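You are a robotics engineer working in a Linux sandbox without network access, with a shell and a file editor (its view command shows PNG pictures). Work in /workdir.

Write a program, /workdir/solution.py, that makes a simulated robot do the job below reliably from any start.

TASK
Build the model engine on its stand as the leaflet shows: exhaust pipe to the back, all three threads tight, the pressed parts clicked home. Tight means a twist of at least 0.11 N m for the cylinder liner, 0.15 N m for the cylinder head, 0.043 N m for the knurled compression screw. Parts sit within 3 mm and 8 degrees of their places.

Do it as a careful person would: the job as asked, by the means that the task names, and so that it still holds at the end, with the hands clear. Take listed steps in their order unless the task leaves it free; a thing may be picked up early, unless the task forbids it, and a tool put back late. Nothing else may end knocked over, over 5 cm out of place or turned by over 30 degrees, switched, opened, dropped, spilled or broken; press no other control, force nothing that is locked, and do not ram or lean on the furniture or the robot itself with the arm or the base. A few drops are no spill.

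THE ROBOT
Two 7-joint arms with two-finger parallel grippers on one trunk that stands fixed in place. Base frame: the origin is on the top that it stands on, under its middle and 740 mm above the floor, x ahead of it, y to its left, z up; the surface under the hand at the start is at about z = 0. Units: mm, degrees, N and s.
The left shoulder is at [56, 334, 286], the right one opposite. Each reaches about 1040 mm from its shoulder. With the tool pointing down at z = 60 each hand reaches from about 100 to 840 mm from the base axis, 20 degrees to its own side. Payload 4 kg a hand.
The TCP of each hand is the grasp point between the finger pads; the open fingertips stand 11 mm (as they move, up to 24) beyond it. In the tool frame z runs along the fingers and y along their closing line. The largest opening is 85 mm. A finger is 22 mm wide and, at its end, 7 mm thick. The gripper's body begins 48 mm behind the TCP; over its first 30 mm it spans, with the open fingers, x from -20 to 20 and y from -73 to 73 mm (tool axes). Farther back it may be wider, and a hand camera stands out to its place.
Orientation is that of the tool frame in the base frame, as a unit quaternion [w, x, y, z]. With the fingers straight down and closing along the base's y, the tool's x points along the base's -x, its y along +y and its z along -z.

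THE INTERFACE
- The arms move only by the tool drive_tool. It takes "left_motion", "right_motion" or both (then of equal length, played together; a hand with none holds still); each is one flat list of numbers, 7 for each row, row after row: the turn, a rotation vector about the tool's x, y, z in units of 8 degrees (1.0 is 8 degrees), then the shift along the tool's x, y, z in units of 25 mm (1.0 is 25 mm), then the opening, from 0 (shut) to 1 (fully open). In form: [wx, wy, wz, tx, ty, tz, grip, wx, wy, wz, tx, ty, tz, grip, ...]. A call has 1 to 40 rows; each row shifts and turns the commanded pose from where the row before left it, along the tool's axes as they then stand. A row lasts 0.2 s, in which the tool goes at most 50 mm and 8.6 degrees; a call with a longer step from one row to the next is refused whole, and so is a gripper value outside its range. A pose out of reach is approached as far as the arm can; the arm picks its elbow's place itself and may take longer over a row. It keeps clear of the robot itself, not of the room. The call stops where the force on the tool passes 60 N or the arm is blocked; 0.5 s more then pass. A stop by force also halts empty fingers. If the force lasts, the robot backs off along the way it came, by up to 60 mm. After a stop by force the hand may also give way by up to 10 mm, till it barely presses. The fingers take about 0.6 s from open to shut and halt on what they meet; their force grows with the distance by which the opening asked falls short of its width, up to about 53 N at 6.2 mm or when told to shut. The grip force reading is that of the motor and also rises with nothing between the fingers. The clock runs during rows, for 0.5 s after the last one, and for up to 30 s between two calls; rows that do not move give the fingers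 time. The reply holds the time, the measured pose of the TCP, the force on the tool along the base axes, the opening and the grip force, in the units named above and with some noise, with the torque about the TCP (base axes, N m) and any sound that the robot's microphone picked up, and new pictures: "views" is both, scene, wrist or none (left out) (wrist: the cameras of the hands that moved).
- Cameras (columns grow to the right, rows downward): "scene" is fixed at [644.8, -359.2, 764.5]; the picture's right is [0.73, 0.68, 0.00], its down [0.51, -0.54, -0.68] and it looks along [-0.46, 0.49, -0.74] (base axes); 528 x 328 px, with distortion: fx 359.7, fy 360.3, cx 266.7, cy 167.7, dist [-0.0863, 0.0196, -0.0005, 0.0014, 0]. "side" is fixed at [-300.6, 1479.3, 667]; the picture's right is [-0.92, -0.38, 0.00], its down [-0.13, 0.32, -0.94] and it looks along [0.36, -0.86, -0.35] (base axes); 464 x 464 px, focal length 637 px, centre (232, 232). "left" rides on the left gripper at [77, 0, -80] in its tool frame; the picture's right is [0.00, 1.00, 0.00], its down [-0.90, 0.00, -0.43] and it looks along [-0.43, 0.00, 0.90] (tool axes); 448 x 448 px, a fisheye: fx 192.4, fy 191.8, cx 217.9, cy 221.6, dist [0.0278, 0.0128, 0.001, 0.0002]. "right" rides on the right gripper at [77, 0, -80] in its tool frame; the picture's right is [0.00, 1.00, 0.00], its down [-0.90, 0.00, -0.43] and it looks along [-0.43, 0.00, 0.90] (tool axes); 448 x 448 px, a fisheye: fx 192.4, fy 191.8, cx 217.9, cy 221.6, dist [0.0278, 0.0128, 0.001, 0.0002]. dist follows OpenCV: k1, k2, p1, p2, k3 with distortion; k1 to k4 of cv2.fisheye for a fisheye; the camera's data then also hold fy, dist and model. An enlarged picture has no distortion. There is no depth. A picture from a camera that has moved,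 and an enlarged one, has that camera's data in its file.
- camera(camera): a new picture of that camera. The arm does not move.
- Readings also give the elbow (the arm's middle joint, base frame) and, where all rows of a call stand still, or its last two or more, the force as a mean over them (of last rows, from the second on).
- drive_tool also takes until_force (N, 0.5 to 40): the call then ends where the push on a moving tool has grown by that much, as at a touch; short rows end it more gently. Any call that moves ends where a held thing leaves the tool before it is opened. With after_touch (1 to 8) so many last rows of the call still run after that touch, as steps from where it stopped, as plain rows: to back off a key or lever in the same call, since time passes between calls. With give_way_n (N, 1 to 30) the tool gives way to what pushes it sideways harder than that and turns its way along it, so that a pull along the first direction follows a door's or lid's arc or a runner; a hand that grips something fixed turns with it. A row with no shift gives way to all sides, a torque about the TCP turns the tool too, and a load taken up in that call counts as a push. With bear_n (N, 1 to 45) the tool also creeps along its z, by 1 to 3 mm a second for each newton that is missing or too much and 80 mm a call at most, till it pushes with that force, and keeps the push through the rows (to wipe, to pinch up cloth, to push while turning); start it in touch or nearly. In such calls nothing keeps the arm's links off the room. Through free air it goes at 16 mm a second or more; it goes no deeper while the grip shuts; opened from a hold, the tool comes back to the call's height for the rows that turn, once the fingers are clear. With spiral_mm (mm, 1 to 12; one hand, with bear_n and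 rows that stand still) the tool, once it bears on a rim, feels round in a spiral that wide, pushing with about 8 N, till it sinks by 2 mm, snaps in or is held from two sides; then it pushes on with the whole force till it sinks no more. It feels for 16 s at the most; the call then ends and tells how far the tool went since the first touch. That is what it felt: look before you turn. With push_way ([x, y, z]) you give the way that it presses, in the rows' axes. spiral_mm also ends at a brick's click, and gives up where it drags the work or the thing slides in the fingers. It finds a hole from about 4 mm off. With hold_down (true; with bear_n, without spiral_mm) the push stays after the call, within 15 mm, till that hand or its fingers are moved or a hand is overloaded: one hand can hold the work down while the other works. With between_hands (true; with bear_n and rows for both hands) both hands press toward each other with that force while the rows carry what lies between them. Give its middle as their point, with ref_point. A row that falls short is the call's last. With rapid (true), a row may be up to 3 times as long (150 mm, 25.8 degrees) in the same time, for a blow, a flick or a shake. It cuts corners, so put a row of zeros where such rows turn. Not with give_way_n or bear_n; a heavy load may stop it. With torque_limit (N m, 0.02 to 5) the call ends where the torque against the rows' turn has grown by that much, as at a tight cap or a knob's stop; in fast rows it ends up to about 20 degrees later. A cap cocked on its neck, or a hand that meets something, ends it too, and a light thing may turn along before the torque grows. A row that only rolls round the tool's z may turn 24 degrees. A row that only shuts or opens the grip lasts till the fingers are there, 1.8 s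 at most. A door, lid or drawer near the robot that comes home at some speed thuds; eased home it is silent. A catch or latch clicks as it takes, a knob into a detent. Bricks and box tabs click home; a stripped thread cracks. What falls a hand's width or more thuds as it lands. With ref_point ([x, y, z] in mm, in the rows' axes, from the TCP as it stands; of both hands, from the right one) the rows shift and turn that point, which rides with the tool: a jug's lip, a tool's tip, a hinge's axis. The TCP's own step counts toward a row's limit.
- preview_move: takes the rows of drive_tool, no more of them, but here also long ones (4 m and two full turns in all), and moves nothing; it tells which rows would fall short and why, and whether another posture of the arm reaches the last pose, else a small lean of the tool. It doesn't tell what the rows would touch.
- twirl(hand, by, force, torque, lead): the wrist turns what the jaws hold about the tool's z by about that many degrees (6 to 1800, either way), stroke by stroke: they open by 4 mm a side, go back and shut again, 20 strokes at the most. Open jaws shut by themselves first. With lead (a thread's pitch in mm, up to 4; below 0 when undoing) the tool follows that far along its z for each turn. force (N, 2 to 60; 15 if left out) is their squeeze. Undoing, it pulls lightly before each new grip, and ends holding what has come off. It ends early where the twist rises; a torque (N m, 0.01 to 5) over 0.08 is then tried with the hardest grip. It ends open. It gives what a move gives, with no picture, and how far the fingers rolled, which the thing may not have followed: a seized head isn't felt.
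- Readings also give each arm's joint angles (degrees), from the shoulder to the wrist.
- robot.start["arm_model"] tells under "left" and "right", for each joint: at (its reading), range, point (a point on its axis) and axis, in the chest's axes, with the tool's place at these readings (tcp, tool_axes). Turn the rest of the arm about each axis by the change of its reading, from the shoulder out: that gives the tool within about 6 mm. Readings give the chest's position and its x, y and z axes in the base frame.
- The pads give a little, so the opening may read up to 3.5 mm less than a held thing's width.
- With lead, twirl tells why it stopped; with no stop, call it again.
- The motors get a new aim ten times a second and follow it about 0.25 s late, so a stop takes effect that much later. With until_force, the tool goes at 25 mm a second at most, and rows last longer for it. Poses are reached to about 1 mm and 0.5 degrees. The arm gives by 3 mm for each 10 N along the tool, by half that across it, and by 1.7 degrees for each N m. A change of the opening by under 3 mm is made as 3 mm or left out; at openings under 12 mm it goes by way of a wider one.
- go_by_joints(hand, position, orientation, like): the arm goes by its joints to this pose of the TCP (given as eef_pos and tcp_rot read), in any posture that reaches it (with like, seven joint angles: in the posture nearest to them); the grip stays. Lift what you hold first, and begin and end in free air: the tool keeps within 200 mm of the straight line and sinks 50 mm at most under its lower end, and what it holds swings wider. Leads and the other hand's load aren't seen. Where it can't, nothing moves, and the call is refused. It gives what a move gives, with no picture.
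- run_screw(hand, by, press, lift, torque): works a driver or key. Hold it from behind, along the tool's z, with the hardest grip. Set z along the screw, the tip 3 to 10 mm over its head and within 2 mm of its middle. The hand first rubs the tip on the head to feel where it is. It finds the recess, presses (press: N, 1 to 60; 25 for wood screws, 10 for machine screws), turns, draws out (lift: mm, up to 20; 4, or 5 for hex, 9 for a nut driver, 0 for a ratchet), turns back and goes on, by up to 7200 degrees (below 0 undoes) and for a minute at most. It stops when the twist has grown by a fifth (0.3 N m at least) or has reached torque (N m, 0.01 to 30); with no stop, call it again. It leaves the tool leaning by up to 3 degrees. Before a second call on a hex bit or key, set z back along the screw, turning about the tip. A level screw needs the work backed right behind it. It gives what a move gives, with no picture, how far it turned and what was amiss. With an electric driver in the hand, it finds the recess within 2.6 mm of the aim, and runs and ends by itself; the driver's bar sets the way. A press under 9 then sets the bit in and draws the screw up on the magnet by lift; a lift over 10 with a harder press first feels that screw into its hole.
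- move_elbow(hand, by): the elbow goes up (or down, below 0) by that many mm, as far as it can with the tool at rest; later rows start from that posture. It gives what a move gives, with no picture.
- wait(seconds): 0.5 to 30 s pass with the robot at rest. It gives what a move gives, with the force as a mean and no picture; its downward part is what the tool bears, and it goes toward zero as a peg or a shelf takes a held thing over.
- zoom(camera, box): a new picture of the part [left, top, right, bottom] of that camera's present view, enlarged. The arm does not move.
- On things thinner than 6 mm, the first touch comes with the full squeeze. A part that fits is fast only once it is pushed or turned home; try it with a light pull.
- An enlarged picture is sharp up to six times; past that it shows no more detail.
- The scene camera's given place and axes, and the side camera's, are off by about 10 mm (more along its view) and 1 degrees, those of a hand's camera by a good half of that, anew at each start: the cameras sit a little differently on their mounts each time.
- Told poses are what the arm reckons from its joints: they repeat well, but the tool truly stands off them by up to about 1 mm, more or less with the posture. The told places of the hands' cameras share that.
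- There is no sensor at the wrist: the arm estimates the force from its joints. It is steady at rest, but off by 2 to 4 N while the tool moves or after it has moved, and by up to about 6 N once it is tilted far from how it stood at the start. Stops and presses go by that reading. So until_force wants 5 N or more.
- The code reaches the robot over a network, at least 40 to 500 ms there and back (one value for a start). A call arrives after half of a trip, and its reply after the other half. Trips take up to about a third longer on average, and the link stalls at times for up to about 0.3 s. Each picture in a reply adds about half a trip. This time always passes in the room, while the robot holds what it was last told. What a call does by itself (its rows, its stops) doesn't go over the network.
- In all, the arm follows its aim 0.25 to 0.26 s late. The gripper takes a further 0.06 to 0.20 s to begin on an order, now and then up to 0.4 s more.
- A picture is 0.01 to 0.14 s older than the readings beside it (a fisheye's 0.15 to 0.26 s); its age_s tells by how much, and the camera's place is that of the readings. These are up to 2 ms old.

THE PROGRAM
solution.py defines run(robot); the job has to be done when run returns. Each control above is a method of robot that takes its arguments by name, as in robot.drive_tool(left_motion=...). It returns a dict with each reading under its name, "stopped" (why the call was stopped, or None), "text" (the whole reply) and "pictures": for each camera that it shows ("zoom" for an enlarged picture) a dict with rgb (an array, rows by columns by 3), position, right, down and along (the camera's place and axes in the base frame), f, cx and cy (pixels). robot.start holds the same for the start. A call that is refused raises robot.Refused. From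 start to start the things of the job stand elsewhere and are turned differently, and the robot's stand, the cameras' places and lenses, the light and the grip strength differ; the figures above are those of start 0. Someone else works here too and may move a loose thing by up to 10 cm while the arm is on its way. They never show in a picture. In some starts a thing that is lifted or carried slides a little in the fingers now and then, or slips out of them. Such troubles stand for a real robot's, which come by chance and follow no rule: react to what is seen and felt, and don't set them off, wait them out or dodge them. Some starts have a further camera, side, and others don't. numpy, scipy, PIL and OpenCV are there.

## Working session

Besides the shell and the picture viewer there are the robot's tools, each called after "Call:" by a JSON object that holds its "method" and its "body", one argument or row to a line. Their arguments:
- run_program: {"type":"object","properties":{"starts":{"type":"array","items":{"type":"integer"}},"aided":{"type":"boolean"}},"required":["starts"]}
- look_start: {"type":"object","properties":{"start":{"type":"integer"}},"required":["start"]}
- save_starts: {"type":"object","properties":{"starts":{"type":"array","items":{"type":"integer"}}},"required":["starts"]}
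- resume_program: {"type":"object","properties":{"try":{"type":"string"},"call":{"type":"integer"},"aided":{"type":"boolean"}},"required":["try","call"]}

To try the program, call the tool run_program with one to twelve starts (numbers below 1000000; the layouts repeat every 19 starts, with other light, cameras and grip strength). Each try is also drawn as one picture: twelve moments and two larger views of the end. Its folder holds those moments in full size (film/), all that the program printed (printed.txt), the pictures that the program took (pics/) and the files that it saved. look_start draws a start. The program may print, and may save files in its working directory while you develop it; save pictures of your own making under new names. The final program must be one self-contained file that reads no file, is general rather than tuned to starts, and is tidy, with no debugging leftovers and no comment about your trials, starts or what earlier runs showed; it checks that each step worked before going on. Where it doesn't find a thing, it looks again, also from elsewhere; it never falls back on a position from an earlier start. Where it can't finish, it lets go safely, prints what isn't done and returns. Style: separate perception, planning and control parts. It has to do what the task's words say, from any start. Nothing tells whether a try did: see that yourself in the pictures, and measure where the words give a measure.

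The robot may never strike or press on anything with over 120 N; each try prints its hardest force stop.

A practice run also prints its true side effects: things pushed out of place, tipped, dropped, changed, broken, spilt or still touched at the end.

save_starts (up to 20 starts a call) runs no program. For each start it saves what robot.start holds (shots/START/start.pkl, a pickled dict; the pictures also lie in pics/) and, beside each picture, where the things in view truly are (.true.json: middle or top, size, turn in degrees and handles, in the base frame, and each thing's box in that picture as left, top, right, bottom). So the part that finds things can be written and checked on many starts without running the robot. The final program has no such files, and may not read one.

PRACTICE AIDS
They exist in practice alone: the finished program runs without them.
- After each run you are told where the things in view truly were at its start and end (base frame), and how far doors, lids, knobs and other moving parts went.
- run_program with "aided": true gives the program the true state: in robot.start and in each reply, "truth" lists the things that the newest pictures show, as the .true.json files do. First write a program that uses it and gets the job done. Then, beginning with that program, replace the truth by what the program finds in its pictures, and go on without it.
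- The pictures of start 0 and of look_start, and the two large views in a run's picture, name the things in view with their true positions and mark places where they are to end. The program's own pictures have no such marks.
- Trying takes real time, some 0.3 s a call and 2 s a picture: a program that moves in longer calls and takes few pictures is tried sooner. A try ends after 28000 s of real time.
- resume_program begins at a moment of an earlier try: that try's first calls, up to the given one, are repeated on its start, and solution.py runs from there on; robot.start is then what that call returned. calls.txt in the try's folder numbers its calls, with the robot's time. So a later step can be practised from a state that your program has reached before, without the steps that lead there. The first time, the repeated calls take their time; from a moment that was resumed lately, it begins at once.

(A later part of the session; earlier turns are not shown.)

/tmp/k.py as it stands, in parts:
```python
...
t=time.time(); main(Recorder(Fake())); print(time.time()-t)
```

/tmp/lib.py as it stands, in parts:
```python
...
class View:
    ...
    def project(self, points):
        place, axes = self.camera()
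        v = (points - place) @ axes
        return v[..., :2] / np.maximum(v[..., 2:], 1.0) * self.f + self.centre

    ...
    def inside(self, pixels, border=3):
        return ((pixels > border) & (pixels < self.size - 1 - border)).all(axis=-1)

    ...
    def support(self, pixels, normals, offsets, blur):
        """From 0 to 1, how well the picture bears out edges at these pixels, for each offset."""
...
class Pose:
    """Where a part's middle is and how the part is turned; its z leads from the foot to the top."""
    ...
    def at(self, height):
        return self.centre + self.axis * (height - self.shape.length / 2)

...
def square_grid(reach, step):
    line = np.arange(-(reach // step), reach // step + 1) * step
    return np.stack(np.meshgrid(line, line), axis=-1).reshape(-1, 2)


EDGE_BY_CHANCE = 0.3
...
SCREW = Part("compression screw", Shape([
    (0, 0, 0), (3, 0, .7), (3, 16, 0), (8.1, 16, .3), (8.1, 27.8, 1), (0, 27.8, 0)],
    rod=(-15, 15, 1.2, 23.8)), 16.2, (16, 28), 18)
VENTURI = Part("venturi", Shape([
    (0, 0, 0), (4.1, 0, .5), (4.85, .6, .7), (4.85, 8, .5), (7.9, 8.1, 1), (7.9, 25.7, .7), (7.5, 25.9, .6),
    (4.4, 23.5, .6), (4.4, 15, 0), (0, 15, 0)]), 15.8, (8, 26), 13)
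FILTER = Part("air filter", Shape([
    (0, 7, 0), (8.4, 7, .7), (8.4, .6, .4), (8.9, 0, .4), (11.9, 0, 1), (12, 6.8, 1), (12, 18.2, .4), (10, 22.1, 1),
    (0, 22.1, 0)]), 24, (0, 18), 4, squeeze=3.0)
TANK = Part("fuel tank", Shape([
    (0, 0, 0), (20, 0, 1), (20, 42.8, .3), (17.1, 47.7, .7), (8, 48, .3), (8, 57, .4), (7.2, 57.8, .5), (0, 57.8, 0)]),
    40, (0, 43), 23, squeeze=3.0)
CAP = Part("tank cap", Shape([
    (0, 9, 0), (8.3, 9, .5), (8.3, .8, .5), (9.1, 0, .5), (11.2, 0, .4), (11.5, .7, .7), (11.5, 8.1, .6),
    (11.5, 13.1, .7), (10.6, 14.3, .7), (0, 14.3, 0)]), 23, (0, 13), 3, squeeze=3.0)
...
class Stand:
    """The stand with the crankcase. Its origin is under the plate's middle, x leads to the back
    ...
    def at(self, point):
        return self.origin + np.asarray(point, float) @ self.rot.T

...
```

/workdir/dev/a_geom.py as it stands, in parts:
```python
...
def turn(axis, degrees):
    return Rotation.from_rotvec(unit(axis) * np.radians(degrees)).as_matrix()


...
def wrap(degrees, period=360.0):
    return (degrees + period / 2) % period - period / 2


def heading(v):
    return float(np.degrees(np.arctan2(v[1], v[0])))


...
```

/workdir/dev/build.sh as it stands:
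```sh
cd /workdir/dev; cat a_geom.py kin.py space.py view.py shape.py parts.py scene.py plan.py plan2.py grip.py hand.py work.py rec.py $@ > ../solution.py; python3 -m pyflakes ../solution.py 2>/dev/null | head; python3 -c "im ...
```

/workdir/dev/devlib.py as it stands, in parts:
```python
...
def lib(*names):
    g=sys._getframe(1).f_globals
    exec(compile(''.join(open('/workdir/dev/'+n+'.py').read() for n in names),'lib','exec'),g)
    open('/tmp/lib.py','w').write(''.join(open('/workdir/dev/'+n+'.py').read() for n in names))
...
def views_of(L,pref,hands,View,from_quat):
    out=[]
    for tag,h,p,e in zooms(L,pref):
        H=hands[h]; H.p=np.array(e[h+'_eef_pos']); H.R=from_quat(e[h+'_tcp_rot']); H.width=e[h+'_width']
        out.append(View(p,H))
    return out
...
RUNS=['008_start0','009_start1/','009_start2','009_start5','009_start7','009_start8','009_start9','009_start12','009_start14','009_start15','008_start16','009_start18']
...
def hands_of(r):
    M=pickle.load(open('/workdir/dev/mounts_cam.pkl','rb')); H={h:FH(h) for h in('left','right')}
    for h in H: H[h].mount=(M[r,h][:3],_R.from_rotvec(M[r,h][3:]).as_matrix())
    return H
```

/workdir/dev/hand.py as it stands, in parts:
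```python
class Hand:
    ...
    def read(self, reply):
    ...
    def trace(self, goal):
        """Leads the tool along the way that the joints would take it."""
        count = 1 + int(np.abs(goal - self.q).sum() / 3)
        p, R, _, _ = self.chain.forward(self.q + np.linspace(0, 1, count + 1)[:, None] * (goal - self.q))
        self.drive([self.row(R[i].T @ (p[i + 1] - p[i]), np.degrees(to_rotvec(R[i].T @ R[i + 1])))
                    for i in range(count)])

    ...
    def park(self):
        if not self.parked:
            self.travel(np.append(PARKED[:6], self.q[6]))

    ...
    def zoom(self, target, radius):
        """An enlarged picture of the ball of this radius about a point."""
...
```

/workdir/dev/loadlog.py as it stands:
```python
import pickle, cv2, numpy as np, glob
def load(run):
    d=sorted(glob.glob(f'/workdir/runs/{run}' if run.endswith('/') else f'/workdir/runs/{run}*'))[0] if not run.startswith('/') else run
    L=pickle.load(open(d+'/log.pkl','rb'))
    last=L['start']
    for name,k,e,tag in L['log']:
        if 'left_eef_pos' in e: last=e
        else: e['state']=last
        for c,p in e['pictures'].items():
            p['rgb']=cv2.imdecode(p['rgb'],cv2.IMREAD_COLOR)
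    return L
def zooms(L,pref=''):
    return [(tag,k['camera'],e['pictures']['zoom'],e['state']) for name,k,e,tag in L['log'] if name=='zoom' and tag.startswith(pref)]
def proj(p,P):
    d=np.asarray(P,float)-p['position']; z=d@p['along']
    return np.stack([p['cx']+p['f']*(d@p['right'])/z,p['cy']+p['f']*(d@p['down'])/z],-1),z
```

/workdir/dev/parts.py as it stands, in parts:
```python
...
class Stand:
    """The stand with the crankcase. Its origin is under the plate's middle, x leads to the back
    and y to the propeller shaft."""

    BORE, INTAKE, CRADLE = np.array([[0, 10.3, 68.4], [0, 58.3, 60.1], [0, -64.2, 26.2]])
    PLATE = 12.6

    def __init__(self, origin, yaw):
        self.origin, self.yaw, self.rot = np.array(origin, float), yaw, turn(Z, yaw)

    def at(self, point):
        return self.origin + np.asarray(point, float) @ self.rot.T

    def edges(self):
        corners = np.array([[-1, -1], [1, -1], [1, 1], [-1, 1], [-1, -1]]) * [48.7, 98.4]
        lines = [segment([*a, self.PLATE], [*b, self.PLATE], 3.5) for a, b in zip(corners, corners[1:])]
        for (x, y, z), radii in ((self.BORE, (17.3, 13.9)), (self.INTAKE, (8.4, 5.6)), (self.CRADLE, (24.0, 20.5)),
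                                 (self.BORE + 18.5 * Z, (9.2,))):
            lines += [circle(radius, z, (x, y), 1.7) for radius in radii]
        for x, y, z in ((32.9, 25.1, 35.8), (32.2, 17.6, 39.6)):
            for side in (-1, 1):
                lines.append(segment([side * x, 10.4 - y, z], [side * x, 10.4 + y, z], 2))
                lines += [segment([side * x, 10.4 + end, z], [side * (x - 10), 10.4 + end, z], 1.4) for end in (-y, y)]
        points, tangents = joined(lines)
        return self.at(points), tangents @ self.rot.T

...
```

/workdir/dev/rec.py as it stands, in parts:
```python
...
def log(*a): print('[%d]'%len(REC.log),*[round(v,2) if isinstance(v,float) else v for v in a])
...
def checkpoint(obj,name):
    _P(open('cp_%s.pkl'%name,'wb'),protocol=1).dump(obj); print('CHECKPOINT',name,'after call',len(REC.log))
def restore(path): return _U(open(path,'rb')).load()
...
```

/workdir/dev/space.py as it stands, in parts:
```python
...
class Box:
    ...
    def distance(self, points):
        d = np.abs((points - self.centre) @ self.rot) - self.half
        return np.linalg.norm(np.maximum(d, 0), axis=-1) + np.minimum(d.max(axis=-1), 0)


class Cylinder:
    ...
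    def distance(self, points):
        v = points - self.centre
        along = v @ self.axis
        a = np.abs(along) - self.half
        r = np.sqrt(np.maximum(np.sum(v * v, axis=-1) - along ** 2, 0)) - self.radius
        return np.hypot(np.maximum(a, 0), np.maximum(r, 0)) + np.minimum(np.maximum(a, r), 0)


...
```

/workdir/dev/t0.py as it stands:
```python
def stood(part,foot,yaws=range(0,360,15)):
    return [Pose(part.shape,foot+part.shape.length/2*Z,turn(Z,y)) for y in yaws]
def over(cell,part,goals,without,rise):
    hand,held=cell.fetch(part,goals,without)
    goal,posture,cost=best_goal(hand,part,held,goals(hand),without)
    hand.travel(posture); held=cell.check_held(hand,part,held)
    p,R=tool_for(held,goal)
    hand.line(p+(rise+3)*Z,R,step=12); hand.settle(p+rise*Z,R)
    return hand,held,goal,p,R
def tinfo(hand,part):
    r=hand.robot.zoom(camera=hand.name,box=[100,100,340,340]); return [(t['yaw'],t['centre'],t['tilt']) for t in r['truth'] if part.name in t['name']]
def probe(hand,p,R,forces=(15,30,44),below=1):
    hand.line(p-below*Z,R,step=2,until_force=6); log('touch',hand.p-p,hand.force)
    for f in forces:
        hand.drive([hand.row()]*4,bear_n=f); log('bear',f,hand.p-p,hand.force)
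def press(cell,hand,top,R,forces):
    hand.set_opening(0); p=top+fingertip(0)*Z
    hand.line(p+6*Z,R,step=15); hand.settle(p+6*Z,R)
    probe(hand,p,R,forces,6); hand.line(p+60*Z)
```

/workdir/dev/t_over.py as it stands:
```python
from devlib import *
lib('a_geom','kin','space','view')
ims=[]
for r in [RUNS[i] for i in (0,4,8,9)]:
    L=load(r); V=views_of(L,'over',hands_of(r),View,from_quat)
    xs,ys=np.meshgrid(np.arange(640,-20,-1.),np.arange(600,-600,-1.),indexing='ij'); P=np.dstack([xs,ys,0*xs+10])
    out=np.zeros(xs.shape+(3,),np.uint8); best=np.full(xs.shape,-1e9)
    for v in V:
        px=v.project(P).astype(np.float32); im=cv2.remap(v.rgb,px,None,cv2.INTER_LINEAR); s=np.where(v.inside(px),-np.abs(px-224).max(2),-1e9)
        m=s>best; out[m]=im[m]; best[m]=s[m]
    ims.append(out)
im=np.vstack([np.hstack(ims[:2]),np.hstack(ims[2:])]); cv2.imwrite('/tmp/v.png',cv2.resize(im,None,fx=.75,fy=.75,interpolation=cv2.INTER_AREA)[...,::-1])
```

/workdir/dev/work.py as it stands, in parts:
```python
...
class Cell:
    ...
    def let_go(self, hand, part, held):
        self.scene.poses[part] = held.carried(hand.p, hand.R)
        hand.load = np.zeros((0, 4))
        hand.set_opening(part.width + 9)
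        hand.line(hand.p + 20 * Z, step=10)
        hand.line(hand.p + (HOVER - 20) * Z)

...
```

Call:
{"method": "resume_program", "body": {
  "try": "017_start9",
  "call": 252,
  "aided": true
}}

```text
start 9: the program ran to its end; ended at 861 s after 94 calls; force stops 0; side effects: diesel screw is still touched; picture: runs/021_start9/film.png
truly, at the start (base frame, mm): exhaust ring middle [265.0, 287.0, 21.0], turned -55.0 degrees; finned jacket middle [418.0, 182.0, 26.0], turned -147.0 degrees; fuel tank middle [431.0, -112.0, 45.0], turned 164.0 degrees; cylinder liner middle [176.0, -14.0, 23.0], turned 161.0 degrees; contra piston middle [370.0, 280.0, 23.0], turned -90.0 degrees; cylinder head middle [262.0, -350.0, 12.0], turned 45.0 degrees; knurled compression screw middle [375.0, -270.0, 29.0], turned -90.0 degrees; intake venturi middle [424.0, 107.0, 23.0], turned -170.0 degrees; air filter middle [420.0, 8.0, 27.0], turned 91.0 degrees; tank cap middle [291.0, -147.0, 22.0], turned 91.0 degrees; model engine leaflet middle [596.0, 51.0, 133.0], turned -87.0 degrees; engine crankcase middle [275.0, 10.0, 59.0], turned -90.0 degrees; engine board middle [315.0, 10.0, 15.0], turned -90.0 degrees; club t-shirt middle [444.0, -465.0, 35.0], its own corners (two of the hem, then the upper outer ends) [[363.0, -461.0, 2.0], [439.0, -442.0, 1.0], [460.0, -563.0, 1.0], [383.0, -392.0, 3.0]], the middle of its top edge [535.0, -518.0, 2.0], 17% lying open
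truly, at the end (base frame, mm): exhaust ring middle [286.0, 12.0, 94.0], turned -104.0 degrees; finned jacket middle [274.0, 15.0, 111.0], turned -162.0 degrees; fuel tank middle [431.0, -112.0, 45.0], turned 164.0 degrees; cylinder liner middle [274.0, 15.0, 104.0], turned -62.0 degrees; cylinder head middle [273.0, 15.0, 133.0], turned 29.0 degrees; knurled compression screw middle [273.0, 15.0, 151.0], turned -124.0 degrees; intake venturi middle [424.0, 107.0, 23.0], turned -170.0 degrees; air filter middle [420.0, 8.0, 27.0], turned 91.0 degrees; tank cap middle [291.0, -147.0, 22.0], turned 91.0 degrees; engine crankcase middle [275.0, 10.0, 60.0], turned -90.0 degrees; engine board middle [315.0, 10.0, 15.0], turned -90.0 degrees; model engine leaflet middle [596.0, 51.0, 133.0], turned -87.0 degrees
15.0, 152.0], 0)]
[45] 3 2 turned 30.1 [ 0.64 -0.86 -1.96] [ 0.7  0.6 -0.8] Tz -0.040 16.3 18.4  [(61.0, [275.0, 15.0, 152.0], 0)]
[47] 3 3 turned 30.2 [ 0.54 -0.86 -2.06] [-2.3  1.  -3.1] Tz -0.040 16.3 18.4  [(31.0, [275.0, 15.0, 152.0], 0)]
[49] 3 4 turned 29.8 [ 0.64 -0.86 -2.16] [-1.4 -1.1 -1.8] Tz -0.080 16.3 18.4  [(1.0, [275.0, 15.0, 151.0], 0)]
[51] 3 5 turned 30.3 [ 0.74 -0.86 -2.26] [-0.6 -2.  -1.9] Tz -0.080 16.3 18.3  [(-29.0, [275.0, 15.0, 151.0], 0)]
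[54] regrip Tz -0.030
[56] 4 0 turned 29.7 [ 0.74 -0.86 -1.86] [ 1.1  2.3 -2.4] Tz 0.010 16.3 18.9  [(-59.0, [275.0, 15.0, 151.0], 0)]
[58] 4 1 turned 30.1 [ 0.74 -0.86 -1.96] [-0.9 -0.9 -1.4] Tz 0.030 16.3 18.0  [(-89.0, [275.0, 15.0, 151.0], 0)]
[60] 4 2 turned 30.3 [ 0.64 -0.76 -2.06] [-1.5 -0.8 -0.4] Tz -0.130 16.3 18.4  [(-119.0, [276.0, 15.0, 151.0], 0)]
[62] 4 3 turned 29.6 [ 0.54 -0.86 -2.16] [ 0.   0.8 -0.6] Tz -0.030 16.3 19.2  [(-149.0, [275.0, 15.0, 151.0], 0)]
[64] 4 4 turned 30.3 [ 0.54 -0.86 -2.26] [ 0.1  0.4 -2. ] Tz -0.050 16.3 18.7  [(-179.0, [275.0, 15.0, 151.0], 0)]
[66] 4 5 turned 29.9 [ 0.24 -0.86 -2.36] [ 0.1 -1.5 -1.4] Tz -0.030 16.3 18.9  [(151.0, [275.0, 15.0, 151.0], 0)]
[69] regrip Tz -0.080
[71] 5 0 turned 29.8 [ 0.24 -0.36 -2.06] [ 1.3  1.3 -2.8] Tz -0.010 16.3 19.0  [(121.0, [275.0, 15.0, 151.0], 0)]
[73] 5 1 turned 30.1 [ 0.44 -0.26 -2.16] [ 1.1  0.  -2.5] Tz -0.090 16.3 18.4  [(91.0, [275.0, 15.0, 151.0], 0)]
[75] 5 2 turned 29.8 [ 0.64 -0.36 -2.26] [-0.2 -0.4 -1.3] Tz 0.030 16.3 18.6  [(61.0, [275.0, 15.0, 151.0], 0)]
[77] 5 3 turned 30.0 [ 0.74 -0.56 -2.36] [ 0.1  0.3 -1.4] Tz -0.120 16.3 18.8  [(31.0, [275.0, 15.0, 151.0], 0)]
[79] 5 4 turned 30.4 [ 0.64 -0.56 -2.46] [ 3.4 -2.6 -2.2] Tz -0.090 16.3 18.2  [(1.0, [275.0, 15.0, 150.0], 0)]
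[81] 5 5 turned 30.0 [ 0.74 -1.06 -2.26] [ 2.2  0.  -1.8] Tz 0.030 16.3 18.9  [(-29.0, [275.0, 15.0, 150.0], 0)]
[84] regrip Tz -0.050
[86] 6 0 turned 29.7 [ 0.64 -1.06 -1.36] [ 0.3 -1.3 -1.1] Tz -0.120 16.3 18.8  [(-59.0, [275.0, 15.0, 150.0], 0)]
[88] 6 1 turned 30.2 [ 0.54 -0.96 -1.46] [-1.  -1.  -0.5] Tz 0.050 16.3 18.3  [(-89.0, [275.0, 16.0, 150.0], 0)]
[90] 6 2 turned 30.0 [ 0.44 -0.96 -1.56] [-2.  -1.1 -3.1] Tz -0.030 16.3 18.7  [(-119.0, [275.0, 16.0, 150.0], 0)]
[92] 6 3 turned 29.7 [ 1.14 -0.26 -1.56] [-0.7 -0.1 -1.7] Tz 0.140 16.3 19.3  [(-120.0, [275.0, 16.0, 150.0], 0)]
[94] 6 4 turned 29.7 [ 4.04  1.14 -2.06] [ 5.7  5.3 -2.3] Tz 0.710 21.8 39.7  [(-124.0, [273.0, 15.0, 151.0], 1)]
CHECKPOINT screw2 after call 94
```

```bash
cd /workdir/dev; cat > t2.py <<'EOF'
def main(robot):
    cell,hand,held,goal,p,R=restore('/workdir/runs/021_start9/cp_screw2.pkl'); part=SCREW; hand.load=np.zeros((0,4))
    for h in cell.hands: h.read(robot.start)
    hand.zoom(goal.centre,30)
    cell.let_go(hand,part,held)
    cell.scene.poses[SCREW]=Pose(SCREW.shape,hand.stand.at(Stand.BORE)*[1,1,0]+[0,0,150.5],turn(Z,150))
    print({p.name:(q.centre,q.tilt) for p,q in cell.scene.poses.items()})
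    checkpoint(cell,'venturi0')
    part=VENTURI; goals=lambda h: stood(part,h.stand.at(Stand.INTAKE-8*Z))
    hand,held,goal,p,R=over(cell,part,goals,(part,),12)
    checkpoint((cell,hand,held,goal,p,R),'venturi')
    robot.verbose=True
    hand.zoom(goal.centre,30)
    probe(hand,p,R,(10,20,30,40),2); log(tinfo(hand,part))
EOF
sh build.sh t0.py t2.py; sed -n '340,347p' ../runs/021_start9/calls.txt | cut -c1-150
```

```text
340 853.8 s zoom
341 856.2 s drive_tool
342 856.3 s zoom
343 858.6 s drive_tool
344 858.7 s zoom
345 861.1 s drive_tool
346 861.2 s zoom
```

Call:
{"method": "resume_program", "body": {
  "try": "021_start9",
  "call": 343,
  "aided": true
}}

```text
start 9: the program ran to its end; ended at 980 s after 56 calls; force stops 0; side effects: diesel case is still touched; diesel venturi is still touched; picture: runs/022_start9/film.png
truly, at the start (base frame, mm): exhaust ring middle [265.0, 287.0, 21.0], turned -55.0 degrees; finned jacket middle [418.0, 182.0, 26.0], turned -147.0 degrees; fuel tank middle [431.0, -112.0, 45.0], turned 164.0 degrees; cylinder liner middle [176.0, -14.0, 23.0], turned 161.0 degrees; contra piston middle [370.0, 280.0, 23.0], turned -90.0 degrees; cylinder head middle [262.0, -350.0, 12.0], turned 45.0 degrees; knurled compression screw middle [375.0, -270.0, 29.0], turned -90.0 degrees; intake venturi middle [424.0, 107.0, 23.0], turned -170.0 degrees; air filter middle [420.0, 8.0, 27.0], turned 91.0 degrees; tank cap middle [291.0, -147.0, 22.0], turned 91.0 degrees; model engine leaflet middle [596.0, 51.0, 133.0], turned -87.0 degrees; engine crankcase middle [275.0, 10.0, 59.0], turned -90.0 degrees; engine board middle [315.0, 10.0, 15.0], turned -90.0 degrees; club t-shirt middle [444.0, -465.0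, 35.0], its own corners (two of the hem, then the upper outer ends) [[363.0, -461.0, 2.0], [439.0, -442.0, 1.0], [460.0, -563.0, 1.0], [383.0, -392.0, 3.0]], the middle of its top edge [535.0, -518.0, 2.0], 17% lying open
truly, at the end (base frame, mm): exhaust ring middle [287.0, 12.0, 93.0], turned -104.0 degrees; finned jacket middle [275.0, 15.0, 110.0], turned -161.0 degrees; fuel tank middle [431.0, -112.0, 45.0], turned 164.0 degrees; cylinder liner middle [275.0, 15.0, 103.0], turned -62.0 degrees; cylinder head middle [275.0, 15.0, 133.0], turned 33.0 degrees; knurled compression screw middle [275.0, 15.0, 150.0], turned -120.0 degrees; intake venturi middle [275.0, 63.0, 80.0], turned -58.0 degrees; air filter middle [420.0, 8.0, 27.0], turned 91.0 degrees; tank cap middle [291.0, -147.0, 22.0], turned 91.0 degrees; engine crankcase middle [275.0, 10.0, 59.0], turned -90.0 degrees; engine board middle [315.0, 10.0, 15.0], turned -90.0 degrees; model engine leaflet middle [596.0, 51.0, 133.0], turned -87.0 degrees
{'cylinder liner': (array([274.27,  14.64, 104.01]), 0.0), 'exhaust ring': (array([274.78,  14.52,  94.23]), 0.16269957153357112), 'finned jacket': (array([275.17,  15.32, 109.93]), 0.052684516164228014), 'contra piston': (array([275.  ,  14.95, 129.15]), 0.20505677913511805), 'cylinder head': (array([276.29,  13.17, 132.73]), 0.3128997809100701), 'compression screw': (array([274.27,  14.64, 150.5 ]), 0.0)}
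CHECKPOINT venturi0 after call 4
[13] measured venturi left 3 [424.24 106.62  23.29] tilt 91.1 fit 0.75 true [424.0, 107.0, 23.0] t90
[13] turn left 45 [ 2.  0. 25.] 2.38 [390.   160.    27.95] 0.0
[15] hover venturi [-0.13  1.3  -0.01] fit 0.82
[18] gripped venturi 15.6 28.6 [-0.8 -0.3 -0.1]
[20] in hand venturi [0.57 0.13 0.67] [0.22 0.84 0.23] fit 0.75
   REFUSED 21 go_by_joints it found no way there; nothing moved
[25] in hand venturi [-0.38 -0.35 -0.13] [0.03 0.14 0.03] fit 0.77
   > 27 drive_tool stopped in row 7 (left hand): the force on the tool changed by as much as was asked; the commanded pose now lies on the row's line, as far along as the tool got
[27] set down [-0.05  0.32  1.52] [-0.4  1.4  0.9] stopped in row 7 (left hand): the force on the tool changed by as much as was asked; the commanded pose now lies on the row's line, as far along as the tool got
[36] measured venturi left 3 [390.26 160.52  27.41] tilt 0.5 fit 0.77 true [390.0, 161.0, 28.0] t0
[39] hover venturi [0.48 0.32 0.  ] fit 0.90
[42] gripped venturi 16.0 26.5 [ 0.4 -0.6 -0.4]
[44] in hand venturi [-0.11 -0.36  0.35] [-0.21  0.4   0.  ] fit 0.83
[46] in hand venturi [-0.51 -0.3  -0.33] [-0.2  -0.82  0.  ] fit 0.80
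CHECKPOINT venturi after call 49
   > 51 drive_tool stopped in row 8 (left hand): the force on the tool changed by as much as was asked; the commanded pose now lies on the row's line, as far along as the tool got
[51] touch [0.74 0.02 1.57] [-0.2 -0.1  1.5]
   > 52 drive_tool 
[52] bear 10 [ 0.74 -0.08  1.37] [-0.2 -0.1  9. ]
   > 53 drive_tool heard: snap
[53] bear 20 [ 1.14 -0.08 -1.73] [ 1.6  4.1 15.7]
   > 54 drive_tool 
[54] bear 30 [ 1.24 -0.68 -3.93] [ 0.   3.7 29.3]
   > 55 drive_tool 
[55] bear 40 [ 1.24 -0.68 -3.93] [-1.3  5.4 39. ]
[56] [(-58.0, [275.0, 63.0, 80.0], 0)]
```

```bash
cd /workdir/dev; cat > t2.py <<'EOF'
def main(robot):
    cell,hand,held,goal,p,R=restore('/workdir/runs/022_start9/cp_venturi.pkl'); part=VENTURI
    for h in cell.hands: h.read(robot.start)
    cell.let_go(hand,part,held); cell.scene.poses[part]=goal
    robot.verbose=False
    press(cell,hand,goal.at(25.9),R,(20,44)); log(tinfo(hand,part))
    for part,foot,rise in ((FILTER,Stand.INTAKE+(25.9-8-7)*Z,11),(TANK,Stand.CRADLE*[1,1,0]+Stand.PLATE*Z,18),(CAP,Stand.CRADLE*[1,1,0]+(Stand.PLATE+57.8-9)*Z,13)):
        checkpoint(cell,part.name.split()[-1]+'0')
        goals=lambda h: stood(part,h.stand.at(foot))
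        hand,held,goal,p,R=over(cell,part,goals,(part,),rise)
        checkpoint((cell,hand,held,goal,p,R),part.name.split()[-1])
        hand.zoom(goal.centre,40)
        probe(hand,p,R,(6,10),2); log(tinfo(hand,part))
        cell.let_go(hand,part,held); cell.scene.poses[part]=goal; log(tinfo(hand,part))
        press(cell,hand,goal.at(part.shape.length),R,(10,15,20,30,44)); log(tinfo(hand,part))
    for h in cell.hands: h.park()
    checkpoint(cell,'end')
EOF
sh build.sh t0.py t2.py
```

```text
(no output)
```

Call:
{"method": "resume_program", "body": {
  "try": "022_start9",
  "call": 395,
  "aided": true
}}

```text
start 9: the program ran to its end; ended at 1249 s after 146 calls; force stops 0; side effects: none; picture: runs/023_start9/film.png
truly, at the start (base frame, mm): exhaust ring middle [265.0, 287.0, 21.0], turned -55.0 degrees; finned jacket middle [418.0, 182.0, 26.0], turned -147.0 degrees; fuel tank middle [431.0, -112.0, 45.0], turned 164.0 degrees; cylinder liner middle [176.0, -14.0, 23.0], turned 161.0 degrees; contra piston middle [370.0, 280.0, 23.0], turned -90.0 degrees; cylinder head middle [262.0, -350.0, 12.0], turned 45.0 degrees; knurled compression screw middle [375.0, -270.0, 29.0], turned -90.0 degrees; intake venturi middle [424.0, 107.0, 23.0], turned -170.0 degrees; air filter middle [420.0, 8.0, 27.0], turned 91.0 degrees; tank cap middle [291.0, -147.0, 22.0], turned 91.0 degrees; model engine leaflet middle [596.0, 51.0, 133.0], turned -87.0 degrees; engine crankcase middle [275.0, 10.0, 59.0], turned -90.0 degrees; engine board middle [315.0, 10.0, 15.0], turned -90.0 degrees; club t-shirt middle [444.0, -465.0, 35.0], its own corners (two of the hem, then the upper outer ends) [[363.0, -461.0, 2.0], [439.0, -442.0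, 1.0], [460.0, -563.0, 1.0], [383.0, -392.0, 3.0]], the middle of its top edge [535.0, -518.0, 2.0], 17% lying open
truly, at the end (base frame, mm): exhaust ring middle [288.0, 13.0, 93.0], turned -104.0 degrees; finned jacket middle [276.0, 15.0, 110.0], turned -161.0 degrees; fuel tank middle [276.0, -58.0, 57.0], turned 30.0 degrees; cylinder head middle [276.0, 16.0, 133.0], turned 33.0 degrees; knurled compression screw middle [276.0, 16.0, 150.0], turned -120.0 degrees; intake venturi middle [276.0, 64.0, 80.0], turned -59.0 degrees; air filter middle [276.0, 64.0, 99.0], turned -59.0 degrees; tank cap middle [276.0, -58.0, 85.0], turned 76.0 degrees
.8 18.0 [1.6 0.2 0.3]
[74] in hand fuel tank [-0.06  0.36  0.4 ] [-0.22  0.31 -0.  ] fit 0.60
[76] in hand fuel tank [-0.61 -0.79  0.14] [-0.16  0.3  -0.  ] fit 0.65
CHECKPOINT tank after call 78
   > 80 drive_tool stopped in row 11 (right hand): the force on the tool changed by as much as was asked; the commanded pose now lies on the row's line, as far along as the tool got
[80] touch [0.32 0.24 1.24] [-0.4 -0.5 -2.7]
[81] bear 6 [0.32 0.34 1.14] [-1.8 -2.8  7.6]
[82] bear 10 [0.42 0.44 1.14] [-2.4 -2.7 11.8]
[83] [(29.0, [275.0, -59.0, 57.0], 0)]
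[87] [(29.0, [275.0, -59.0, 57.0], 0)]
   > 94 drive_tool stopped in row 6 (right hand): the force on the tool changed by as much as was asked; the commanded pose now lies on the row's line, as far along as the tool got
[94] touch [ 0.77  0.16 -0.51] [-0.1  1.8 -1.6]
[95] bear 10 [ 0.77  0.16 -0.61] [-1.3 -0.3  9.2]
[96] bear 15 [ 0.77  0.26 -0.61] [-2.2 -1.  14.1]
[97] bear 20 [ 0.77  0.26 -0.61] [-2.8 -2.1 18.7]
[98] bear 30 [ 0.77  0.26 -0.71] [-3.5 -3.4 30.5]
[99] bear 44 [ 0.77  0.26 -0.81] [-5.6 -5.9 44.8]
[101] [(30.0, [275.0, -59.0, 57.0], 0)]
CHECKPOINT cap0 after call 101
[107] measured tank cap right 3 [ 290.33 -146.93   23.58] tilt 0.1 fit 0.86 true [291.0, -147.0, 22.0] t0
[110] hover tank cap [-0.17  0.18  0.  ] fit 0.91
[114] gripped tank cap 22.4 19.3 [ 0.3  0.3 -1.9]
[116] in hand tank cap [-0.48 -0.57  0.16] [-0.16  0.54  0.  ] fit 0.92
[118] in hand tank cap [-0.21 -0.08  0.08] [-0.01 -0.04  0.  ] fit 0.92
CHECKPOINT cap after call 121
   > 123 drive_tool stopped in row 8 (right hand): the force on the tool changed by as much as was asked; the commanded pose now lies on the row's line, as far along as the tool got
[123] touch [0.73 0.64 3.28] [-0.2 -1.1 -1.3]
[124] bear 6 [1.03 0.74 2.98] [0.3 1.2 6.3]
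[125] bear 10 [1.23 1.04 2.88] [0.2 1.  8.8]
[126] [(76.0, [276.0, -58.0, 86.0], 0)]
[130] [(76.0, [276.0, -58.0, 87.0], 0)]
   > 137 drive_tool stopped in row 6 (right hand): the force on the tool changed by as much as was asked; the commanded pose now lies on the row's line, as far along as the tool got
[137] touch [0.37 0.76 1.59] [ 0.8 -1.  -0.5]
[138] bear 10 [0.57 1.16 1.09] [-0.7 -1.2 10.1]
[139] bear 15 [0.97 1.16 0.89] [-1.2 -2.2 14.6]
   > 140 drive_tool heard: snap
[140] bear 20 [ 0.77  0.66 -0.41] [-1.6 -2.2 19.1]
[141] bear 30 [ 1.07  0.86 -0.61] [-3.  -4.5 29.1]
[142] bear 44 [ 1.17  0.76 -0.91] [-4.6 -6.2 45.2]
[144] [(76.0, [276.0, -58.0, 85.0], 0)]
CHECKPOINT end after call 146
```

```bash
cd /workdir; cut -c1-200 runs/023_start9/printed.txt | head -50; ls runs/023_start9 runs/023_start9/film
```

```text
   > 7 drive_tool stopped in row 5 (left hand): the force on the tool changed by as much as was asked; the commanded pose now lies on the row's line, as far along as the tool got
[7] touch [-0.08 -0.21  0.92] [-0.8  1.2  1.9]
[8] bear 20 [ 0.02 -0.21  0.72] [-3.7  4.8 20.9]
[9] bear 44 [ 0.02 -0.31  0.52] [-7.3  9.5 45.3]
[11] [(-59.0, [276.0, 63.0, 80.0], 0)]
CHECKPOINT filter0 after call 11
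[17] measured air filter left 3 [420.74   7.7   25.82] tilt 0.2 fit 0.80 true [420.0, 8.0, 27.0] t0
[20] hover air filter [-0.36  0.25  0.  ] fit 0.87
[23] gripped air filter 23.1 6.0 [-0.9  0.5  0.1]
[25] in hand air filter [-0.96  0.33  0.99] [ 0.17 -0.11  0.  ] fit 0.72
[30] in hand air filter [-0.72 -0.86 -0.12] [-0.12  0.32  0.  ] fit 0.78
CHECKPOINT filter after call 35
   > 37 drive_tool stopped in row 5 (left hand): the force on the tool changed by as much as was asked; the commanded pose now lies on the row's line, as far along as the tool got
[37] touch [-0.04 -0.36  6.02] [ 0.3  1.6 -1.9]
[38] bear 6 [0.66 0.54 1.22] [2.8 2.4 1.9]
[39] bear 10 [ 0.76  0.24 -0.08] [1.1 5.1 9.4]
[40] [(-59.0, [275.0, 63.0, 100.0], 0)]
[44] [(-59.0, [275.0, 63.0, 100.0], 0)]
   > 50 drive_tool stopped in row 3 (left hand): the force on the tool changed by as much as was asked; the commanded pose now lies on the row's line, as far along as the tool got
[50] touch [ 0.72 -0.41  4.52] [-0.8  1.7  1.5]
[51] bear 10 [ 0.92 -0.71  4.32] [-0.2  1.4 12.1]
[52] bear 15 [ 1.12 -0.91  4.22] [-0.6  2.2 14.6]
   > 53 drive_tool heard: snap
[53] bear 20 [ 1.22 -0.31  3.32] [-0.5  1.7 19.1]
[54] bear 30 [ 1.32 -0.51  3.32] [-2.4  3.2 28.7]
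[55] bear 44 [ 1.52 -0.61  3.22] [-3.6  6.  44.6]
[57] [(-59.0, [276.0, 63.0, 99.0], 0)]
CHECKPOINT tank0 after call 57
[66] measured fuel tank right 3 [ 430.61 -112.25   46.9 ] tilt 0.0 fit 0.55 true [431.0, -112.0, 45.0] t0
[69] hover fuel tank [-0.59 -0.14 -0.01] fit 0.73
[72] gripped fuel tank 38.8 18.0 [1.6 0.2 0.3]
[74] in hand fuel tank [-0.06  0.36  0.4 ] [-0.22  0.31 -0.  ] fit 0.60
[76] in hand fuel tank [-0.61 -0.79  0.14] [-0.16  0.3  -0.  ] fit 0.65
CHECKPOINT tank after call 78
   > 80 drive_tool stopped in row 11 (right hand): the force on the tool changed by as much as was asked; the commanded pose now lies on the row's line, as far along as the tool got
[80] touch [0.32 0.24 1.24] [-0.4 -0.5 -2.7]
[81] bear 6 [0.32 0.34 1.14] [-1.8 -2.8  7.6]
[82] bear 10 [0.42 0.44 1.14] [-2.4 -2.7 11.8]
[83] [(29.0, [275.0, -59.0, 57.0], 0)]
[87] [(29.0, [275.0, -59.0, 57.0], 0)]
   > 94 drive_tool stopped in row 6 (right hand): the force on the tool changed by as much as was asked; the commanded pose now lies on the row's line, as far along as the tool got
[94] touch [ 0.77  0.16 -0.51] [-0.1  1.8 -1.6]
[95] bear 10 [ 0.77  0.16 -0.61] [-1.3 -0.3  9.2]
[96] bear 15 [ 0.77  0.26 -0.61] [-2.2 -1.  14.1]
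[97] bear 20 [ 0.77  0.26 -0.61] [-2.8 -2.1 18.7]
[98] bear 30 [ 0.77  0.26 -0.71] [-3.5 -3.4 30.5]
[99] bear 44 [ 0.77  0.26 -0.81] [-5.6 -5.9 44.8]
[101] [(30.0, [275.0, -59.0, 57.0], 0)]
CHECKPOINT cap0 after call 101
[107] measured tank cap right 3 [ 290.33 -146.93   23.58] tilt 0.1 fit 0.86 true [291.0, -147.0, 22.0] t0
runs/023_start9:
calls.txt
cp_cap.pkl
cp_cap0.pkl
cp_end.pkl
cp_filter.pkl
cp_filter0.pkl
cp_tank.pkl
cp_tank0.pkl
film
film.png
log.pkl
pics
printed.txt
solution.py

runs/023_start9/film:
00_856s.png
01_901s.png
02_901s.png
03_953s.png
04_1019s.png
05_1019s.png
06_1074s.png
07_1074s.png
08_1135s.png
09_1197s.png
10_1197s.png
11_1249s.png
```

View /workdir/runs/023_start9/film.png

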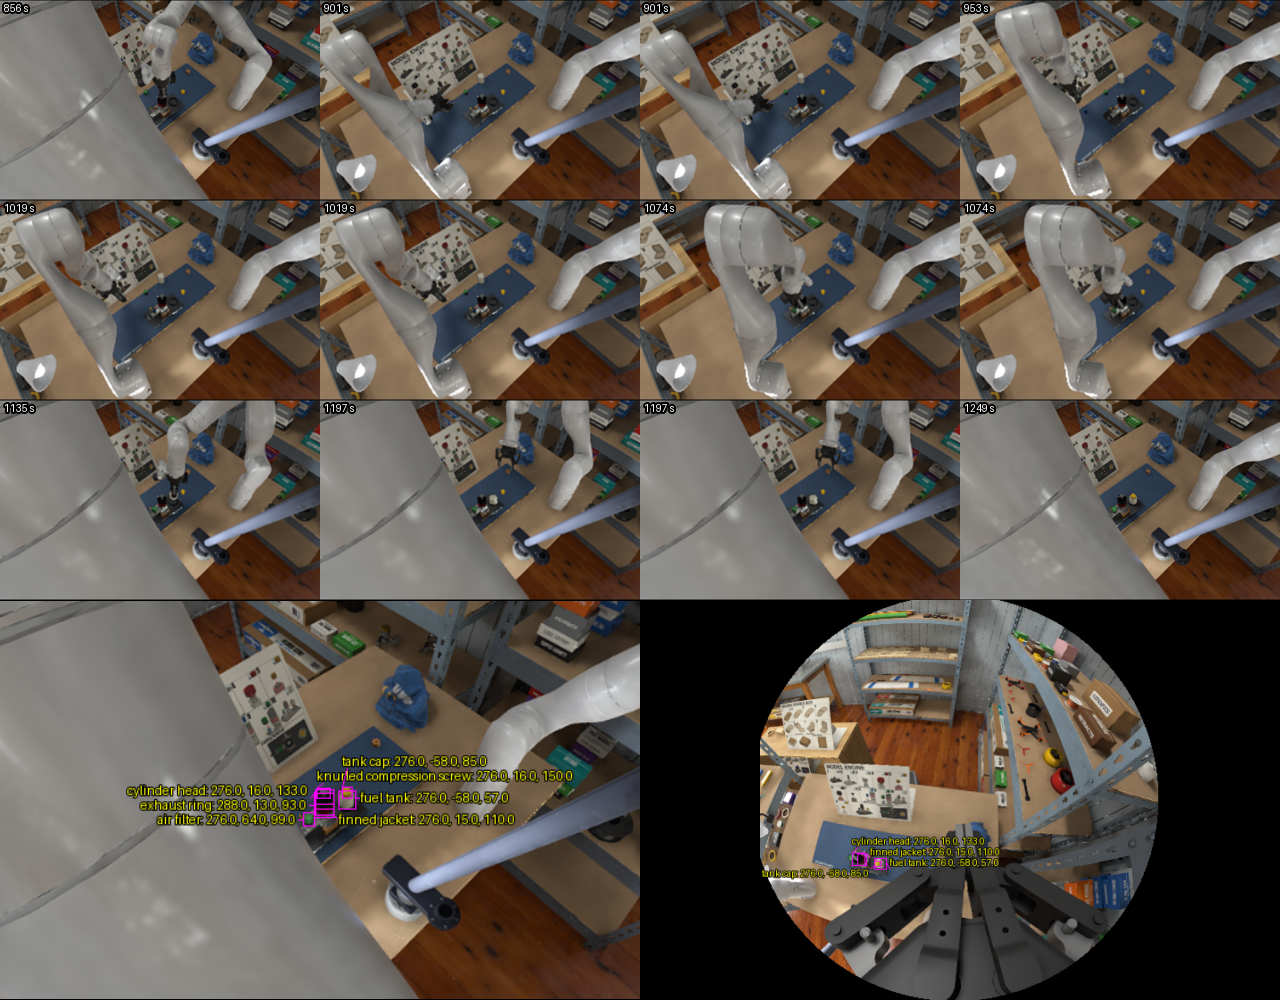

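```bash
cd /workdir/dev; python3 t_over.py; ls ../runs/002_start0/pics | head -20
```

```text
000_left.json
000_left.png
000_right.json
000_right.png
000_scene.json
000_scene.png
000_side.json
000_side.png
002_right.json
002_right.png
003_zoom.json
003_zoom.png
004_zoom.json
004_zoom.png
005_zoom.json
005_zoom.png
007_zoom.json
007_zoom.png
008_zoom.json
008_zoom.png
```

View /tmp/v.png

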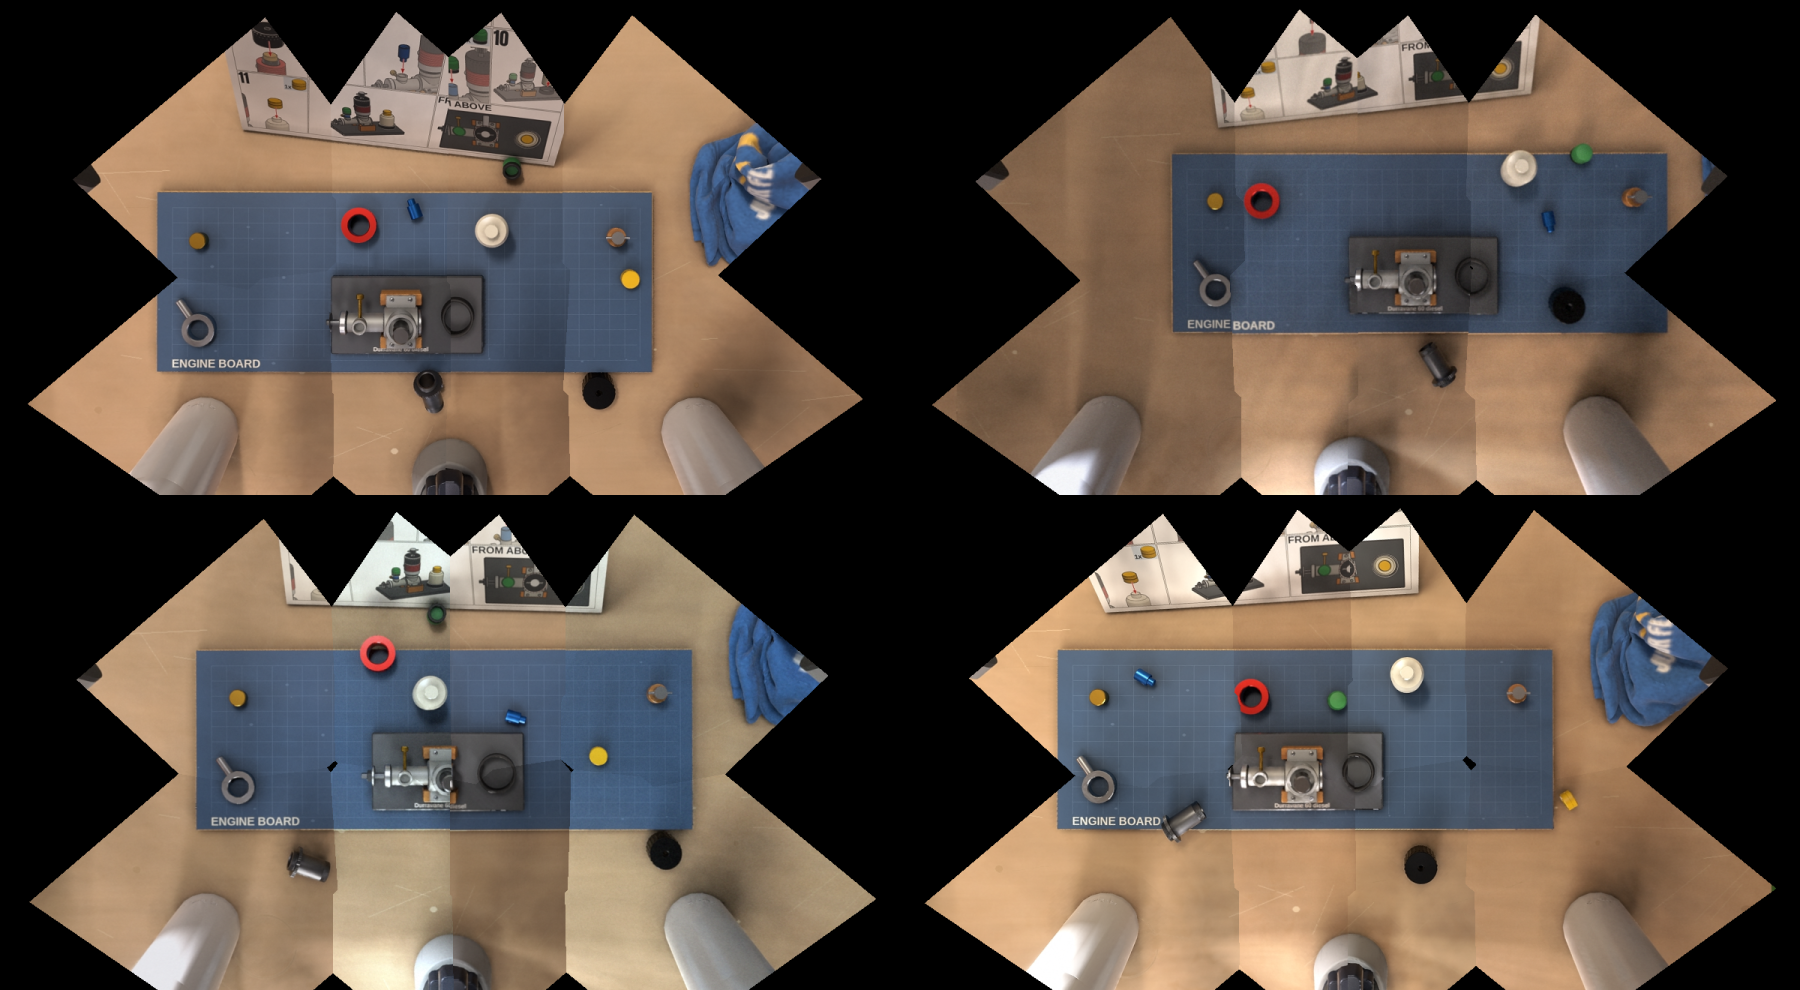

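```bash
cd /workdir/dev; cat > survey.py <<'EOF'


# ----------------------------------------------------------------------------
# Perception: the table as seen from above
# ----------------------------------------------------------------------------

CELL = 2.0
GROUND = np.stack(np.meshgrid(np.arange(-60, 721, CELL), np.arange(-660, 661, CELL), indexing="ij"), axis=-1)
BOARD_SIZE = np.array([240.0, 660.0, 15.0])
BOARD_COLOUR = np.log([72.0, 102.0, 132.0])


def ground_at(height):
    return np.dstack([GROUND, np.full(GROUND.shape[:2], height)])


def log_colour(rgb):
    return np.log(np.asarray(rgb, np.float32) + 12)


def flatten(view, height):
    """A picture laid out on the ground grid at this height, and the cells that it covers."""
    pixels = view.project(ground_at(height)).astype(np.float32)
    image = cv2.remap(cv2.GaussianBlur(log_colour(view.rgb), (0, 0), 0.8), pixels, None, cv2.INTER_LINEAR)
    return image, view.inside(pixels, 1)


def disc(diameter):
    size = int(diameter / CELL) // 2 * 2 + 1
    return cv2.getStructuringElement(cv2.MORPH_ELLIPSE, (size, size))


def blueness(views, height):
    """For each cell, from -1 where the pictures show no blue to 1 where they do."""
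    votes, count = np.zeros(GROUND.shape[:2]), np.zeros(GROUND.shape[:2])
    for view in views:
        image, seen = flatten(view, height)
        votes += seen * np.clip((image[..., 2] - image[..., 0] - 0.27) / 0.12, -1, 1)
        count += seen
    return votes / np.maximum(count, 1)


def find_rectangle(evidence, size, yaws):
    """The middle and yaw of the rectangle with the most evidence inside and the least around it."""
    def best_at(yaw):
        span = np.arange(-(np.hypot(*size) // (2 * CELL)) - 8, np.hypot(*size) // (2 * CELL) + 9) * CELL
        offsets = np.stack(np.meshgrid(span, span, indexing="ij"), axis=-1)
        out = (np.abs(offsets @ turn(Z, yaw)[:2, :2]) - np.asarray(size) / 2).max(axis=-1)
        kernel = np.clip(-out / CELL, -1, 1) * np.where(np.abs(out) < 12, 1.0, 0.25 * (out < 0))
        match = cv2.filter2D(evidence, -1, kernel / np.abs(kernel).sum(), borderType=cv2.BORDER_CONSTANT)
        return match.max(), GROUND.reshape(-1, 2)[match.argmax()], yaw

    rough = max(map(best_at, yaws), key=lambda found: found[0])[2]
    return max((best_at(rough + extra) for extra in np.arange(-2, 2.1, 0.5)), key=lambda found: found[0])


def find_board(views):
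    match, middle, yaw = find_rectangle(blueness(views, BOARD_SIZE[2]), BOARD_SIZE[:2], range(-32, 33, 4))
    return Box([*middle, BOARD_SIZE[2] / 2], BOARD_SIZE, turn(Z, yaw)) if match > 0.45 else None


def find_stand(views, board):
    """Finds the stand's plate on the board, and by its edges which way round it stands."""
    height = BOARD_SIZE[2] + Stand.PLATE
    on_board = board.distance(ground_at(board.centre[2])) < 0
    match, middle, yaw = find_rectangle(-blueness(views, height) * on_board, Stand.SIZE, range(-90, 90, 4))

    def borne_out(stand):
        total = 0.0
        for view in views:
            pixels, normals, seen = view.trace(*stand.edges())
            if seen.any():
                total += ((view.support(pixels, normals, square_grid(10, 1), 1.0) - EDGE_BY_CHANCE) @ seen).max()
        return total

    both = [Stand([*middle, BOARD_SIZE[2]], wrap(yaw + extra)) for extra in (0, 180)]
    return max(both, key=borne_out) if match > 0.35 else None
EOF
sed -i 's/^    PLATE = 12.6/    SIZE, PLATE = np.array([97.4, 196.8]), 12.6/; s/ \* \[48.7, 98.4\]/ * self.SIZE \/ 2/' parts.py
cat > t_sur.py <<'EOF'
from devlib import *
lib('a_geom','kin','space','view','shape','parts','survey')
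for r in RUNS:
    L=load(r); H=hands_of(r); T={t['name']:t for t in L['start']['truth']}
    for h in H.values(): h.mount=(np.zeros(3),np.eye(3))
    V=views_of(L,'over',H,View,from_quat); t=time.time()
    b=find_board(V); s=find_stand(V,b)
    cols={}
    for v in V:
        im,seen=flatten(v,15); d=b.distance(ground_at(7.5)*1.0); m=seen&(d<-5)
        if m.sum()>3000: cols.setdefault(v.hand.name,[]).append(np.median(im[m],0))
    print(r,b.centre[:2]-T['engine board']['centre'][:2],heading(b.rot[:,0]),s.origin[:2]-T['engine crankcase']['centre'][:2]+[0,5],s.yaw,'%.1fs'%(time.time()-t),[np.exp(np.mean(c,0)).round() for c in cols.values()])
EOF
python3 t_sur.py
```

```text
Traceback (most recent call last):
  File "/workdir/dev/t_sur.py", line 7, in <module>
    b=find_board(V); s=find_stand(V,b)
                       ~~~~~~~~~~^^^^^
  File "lib", line 736, in find_stand
AttributeError: 'NoneType' object has no attribute 'distance'
```

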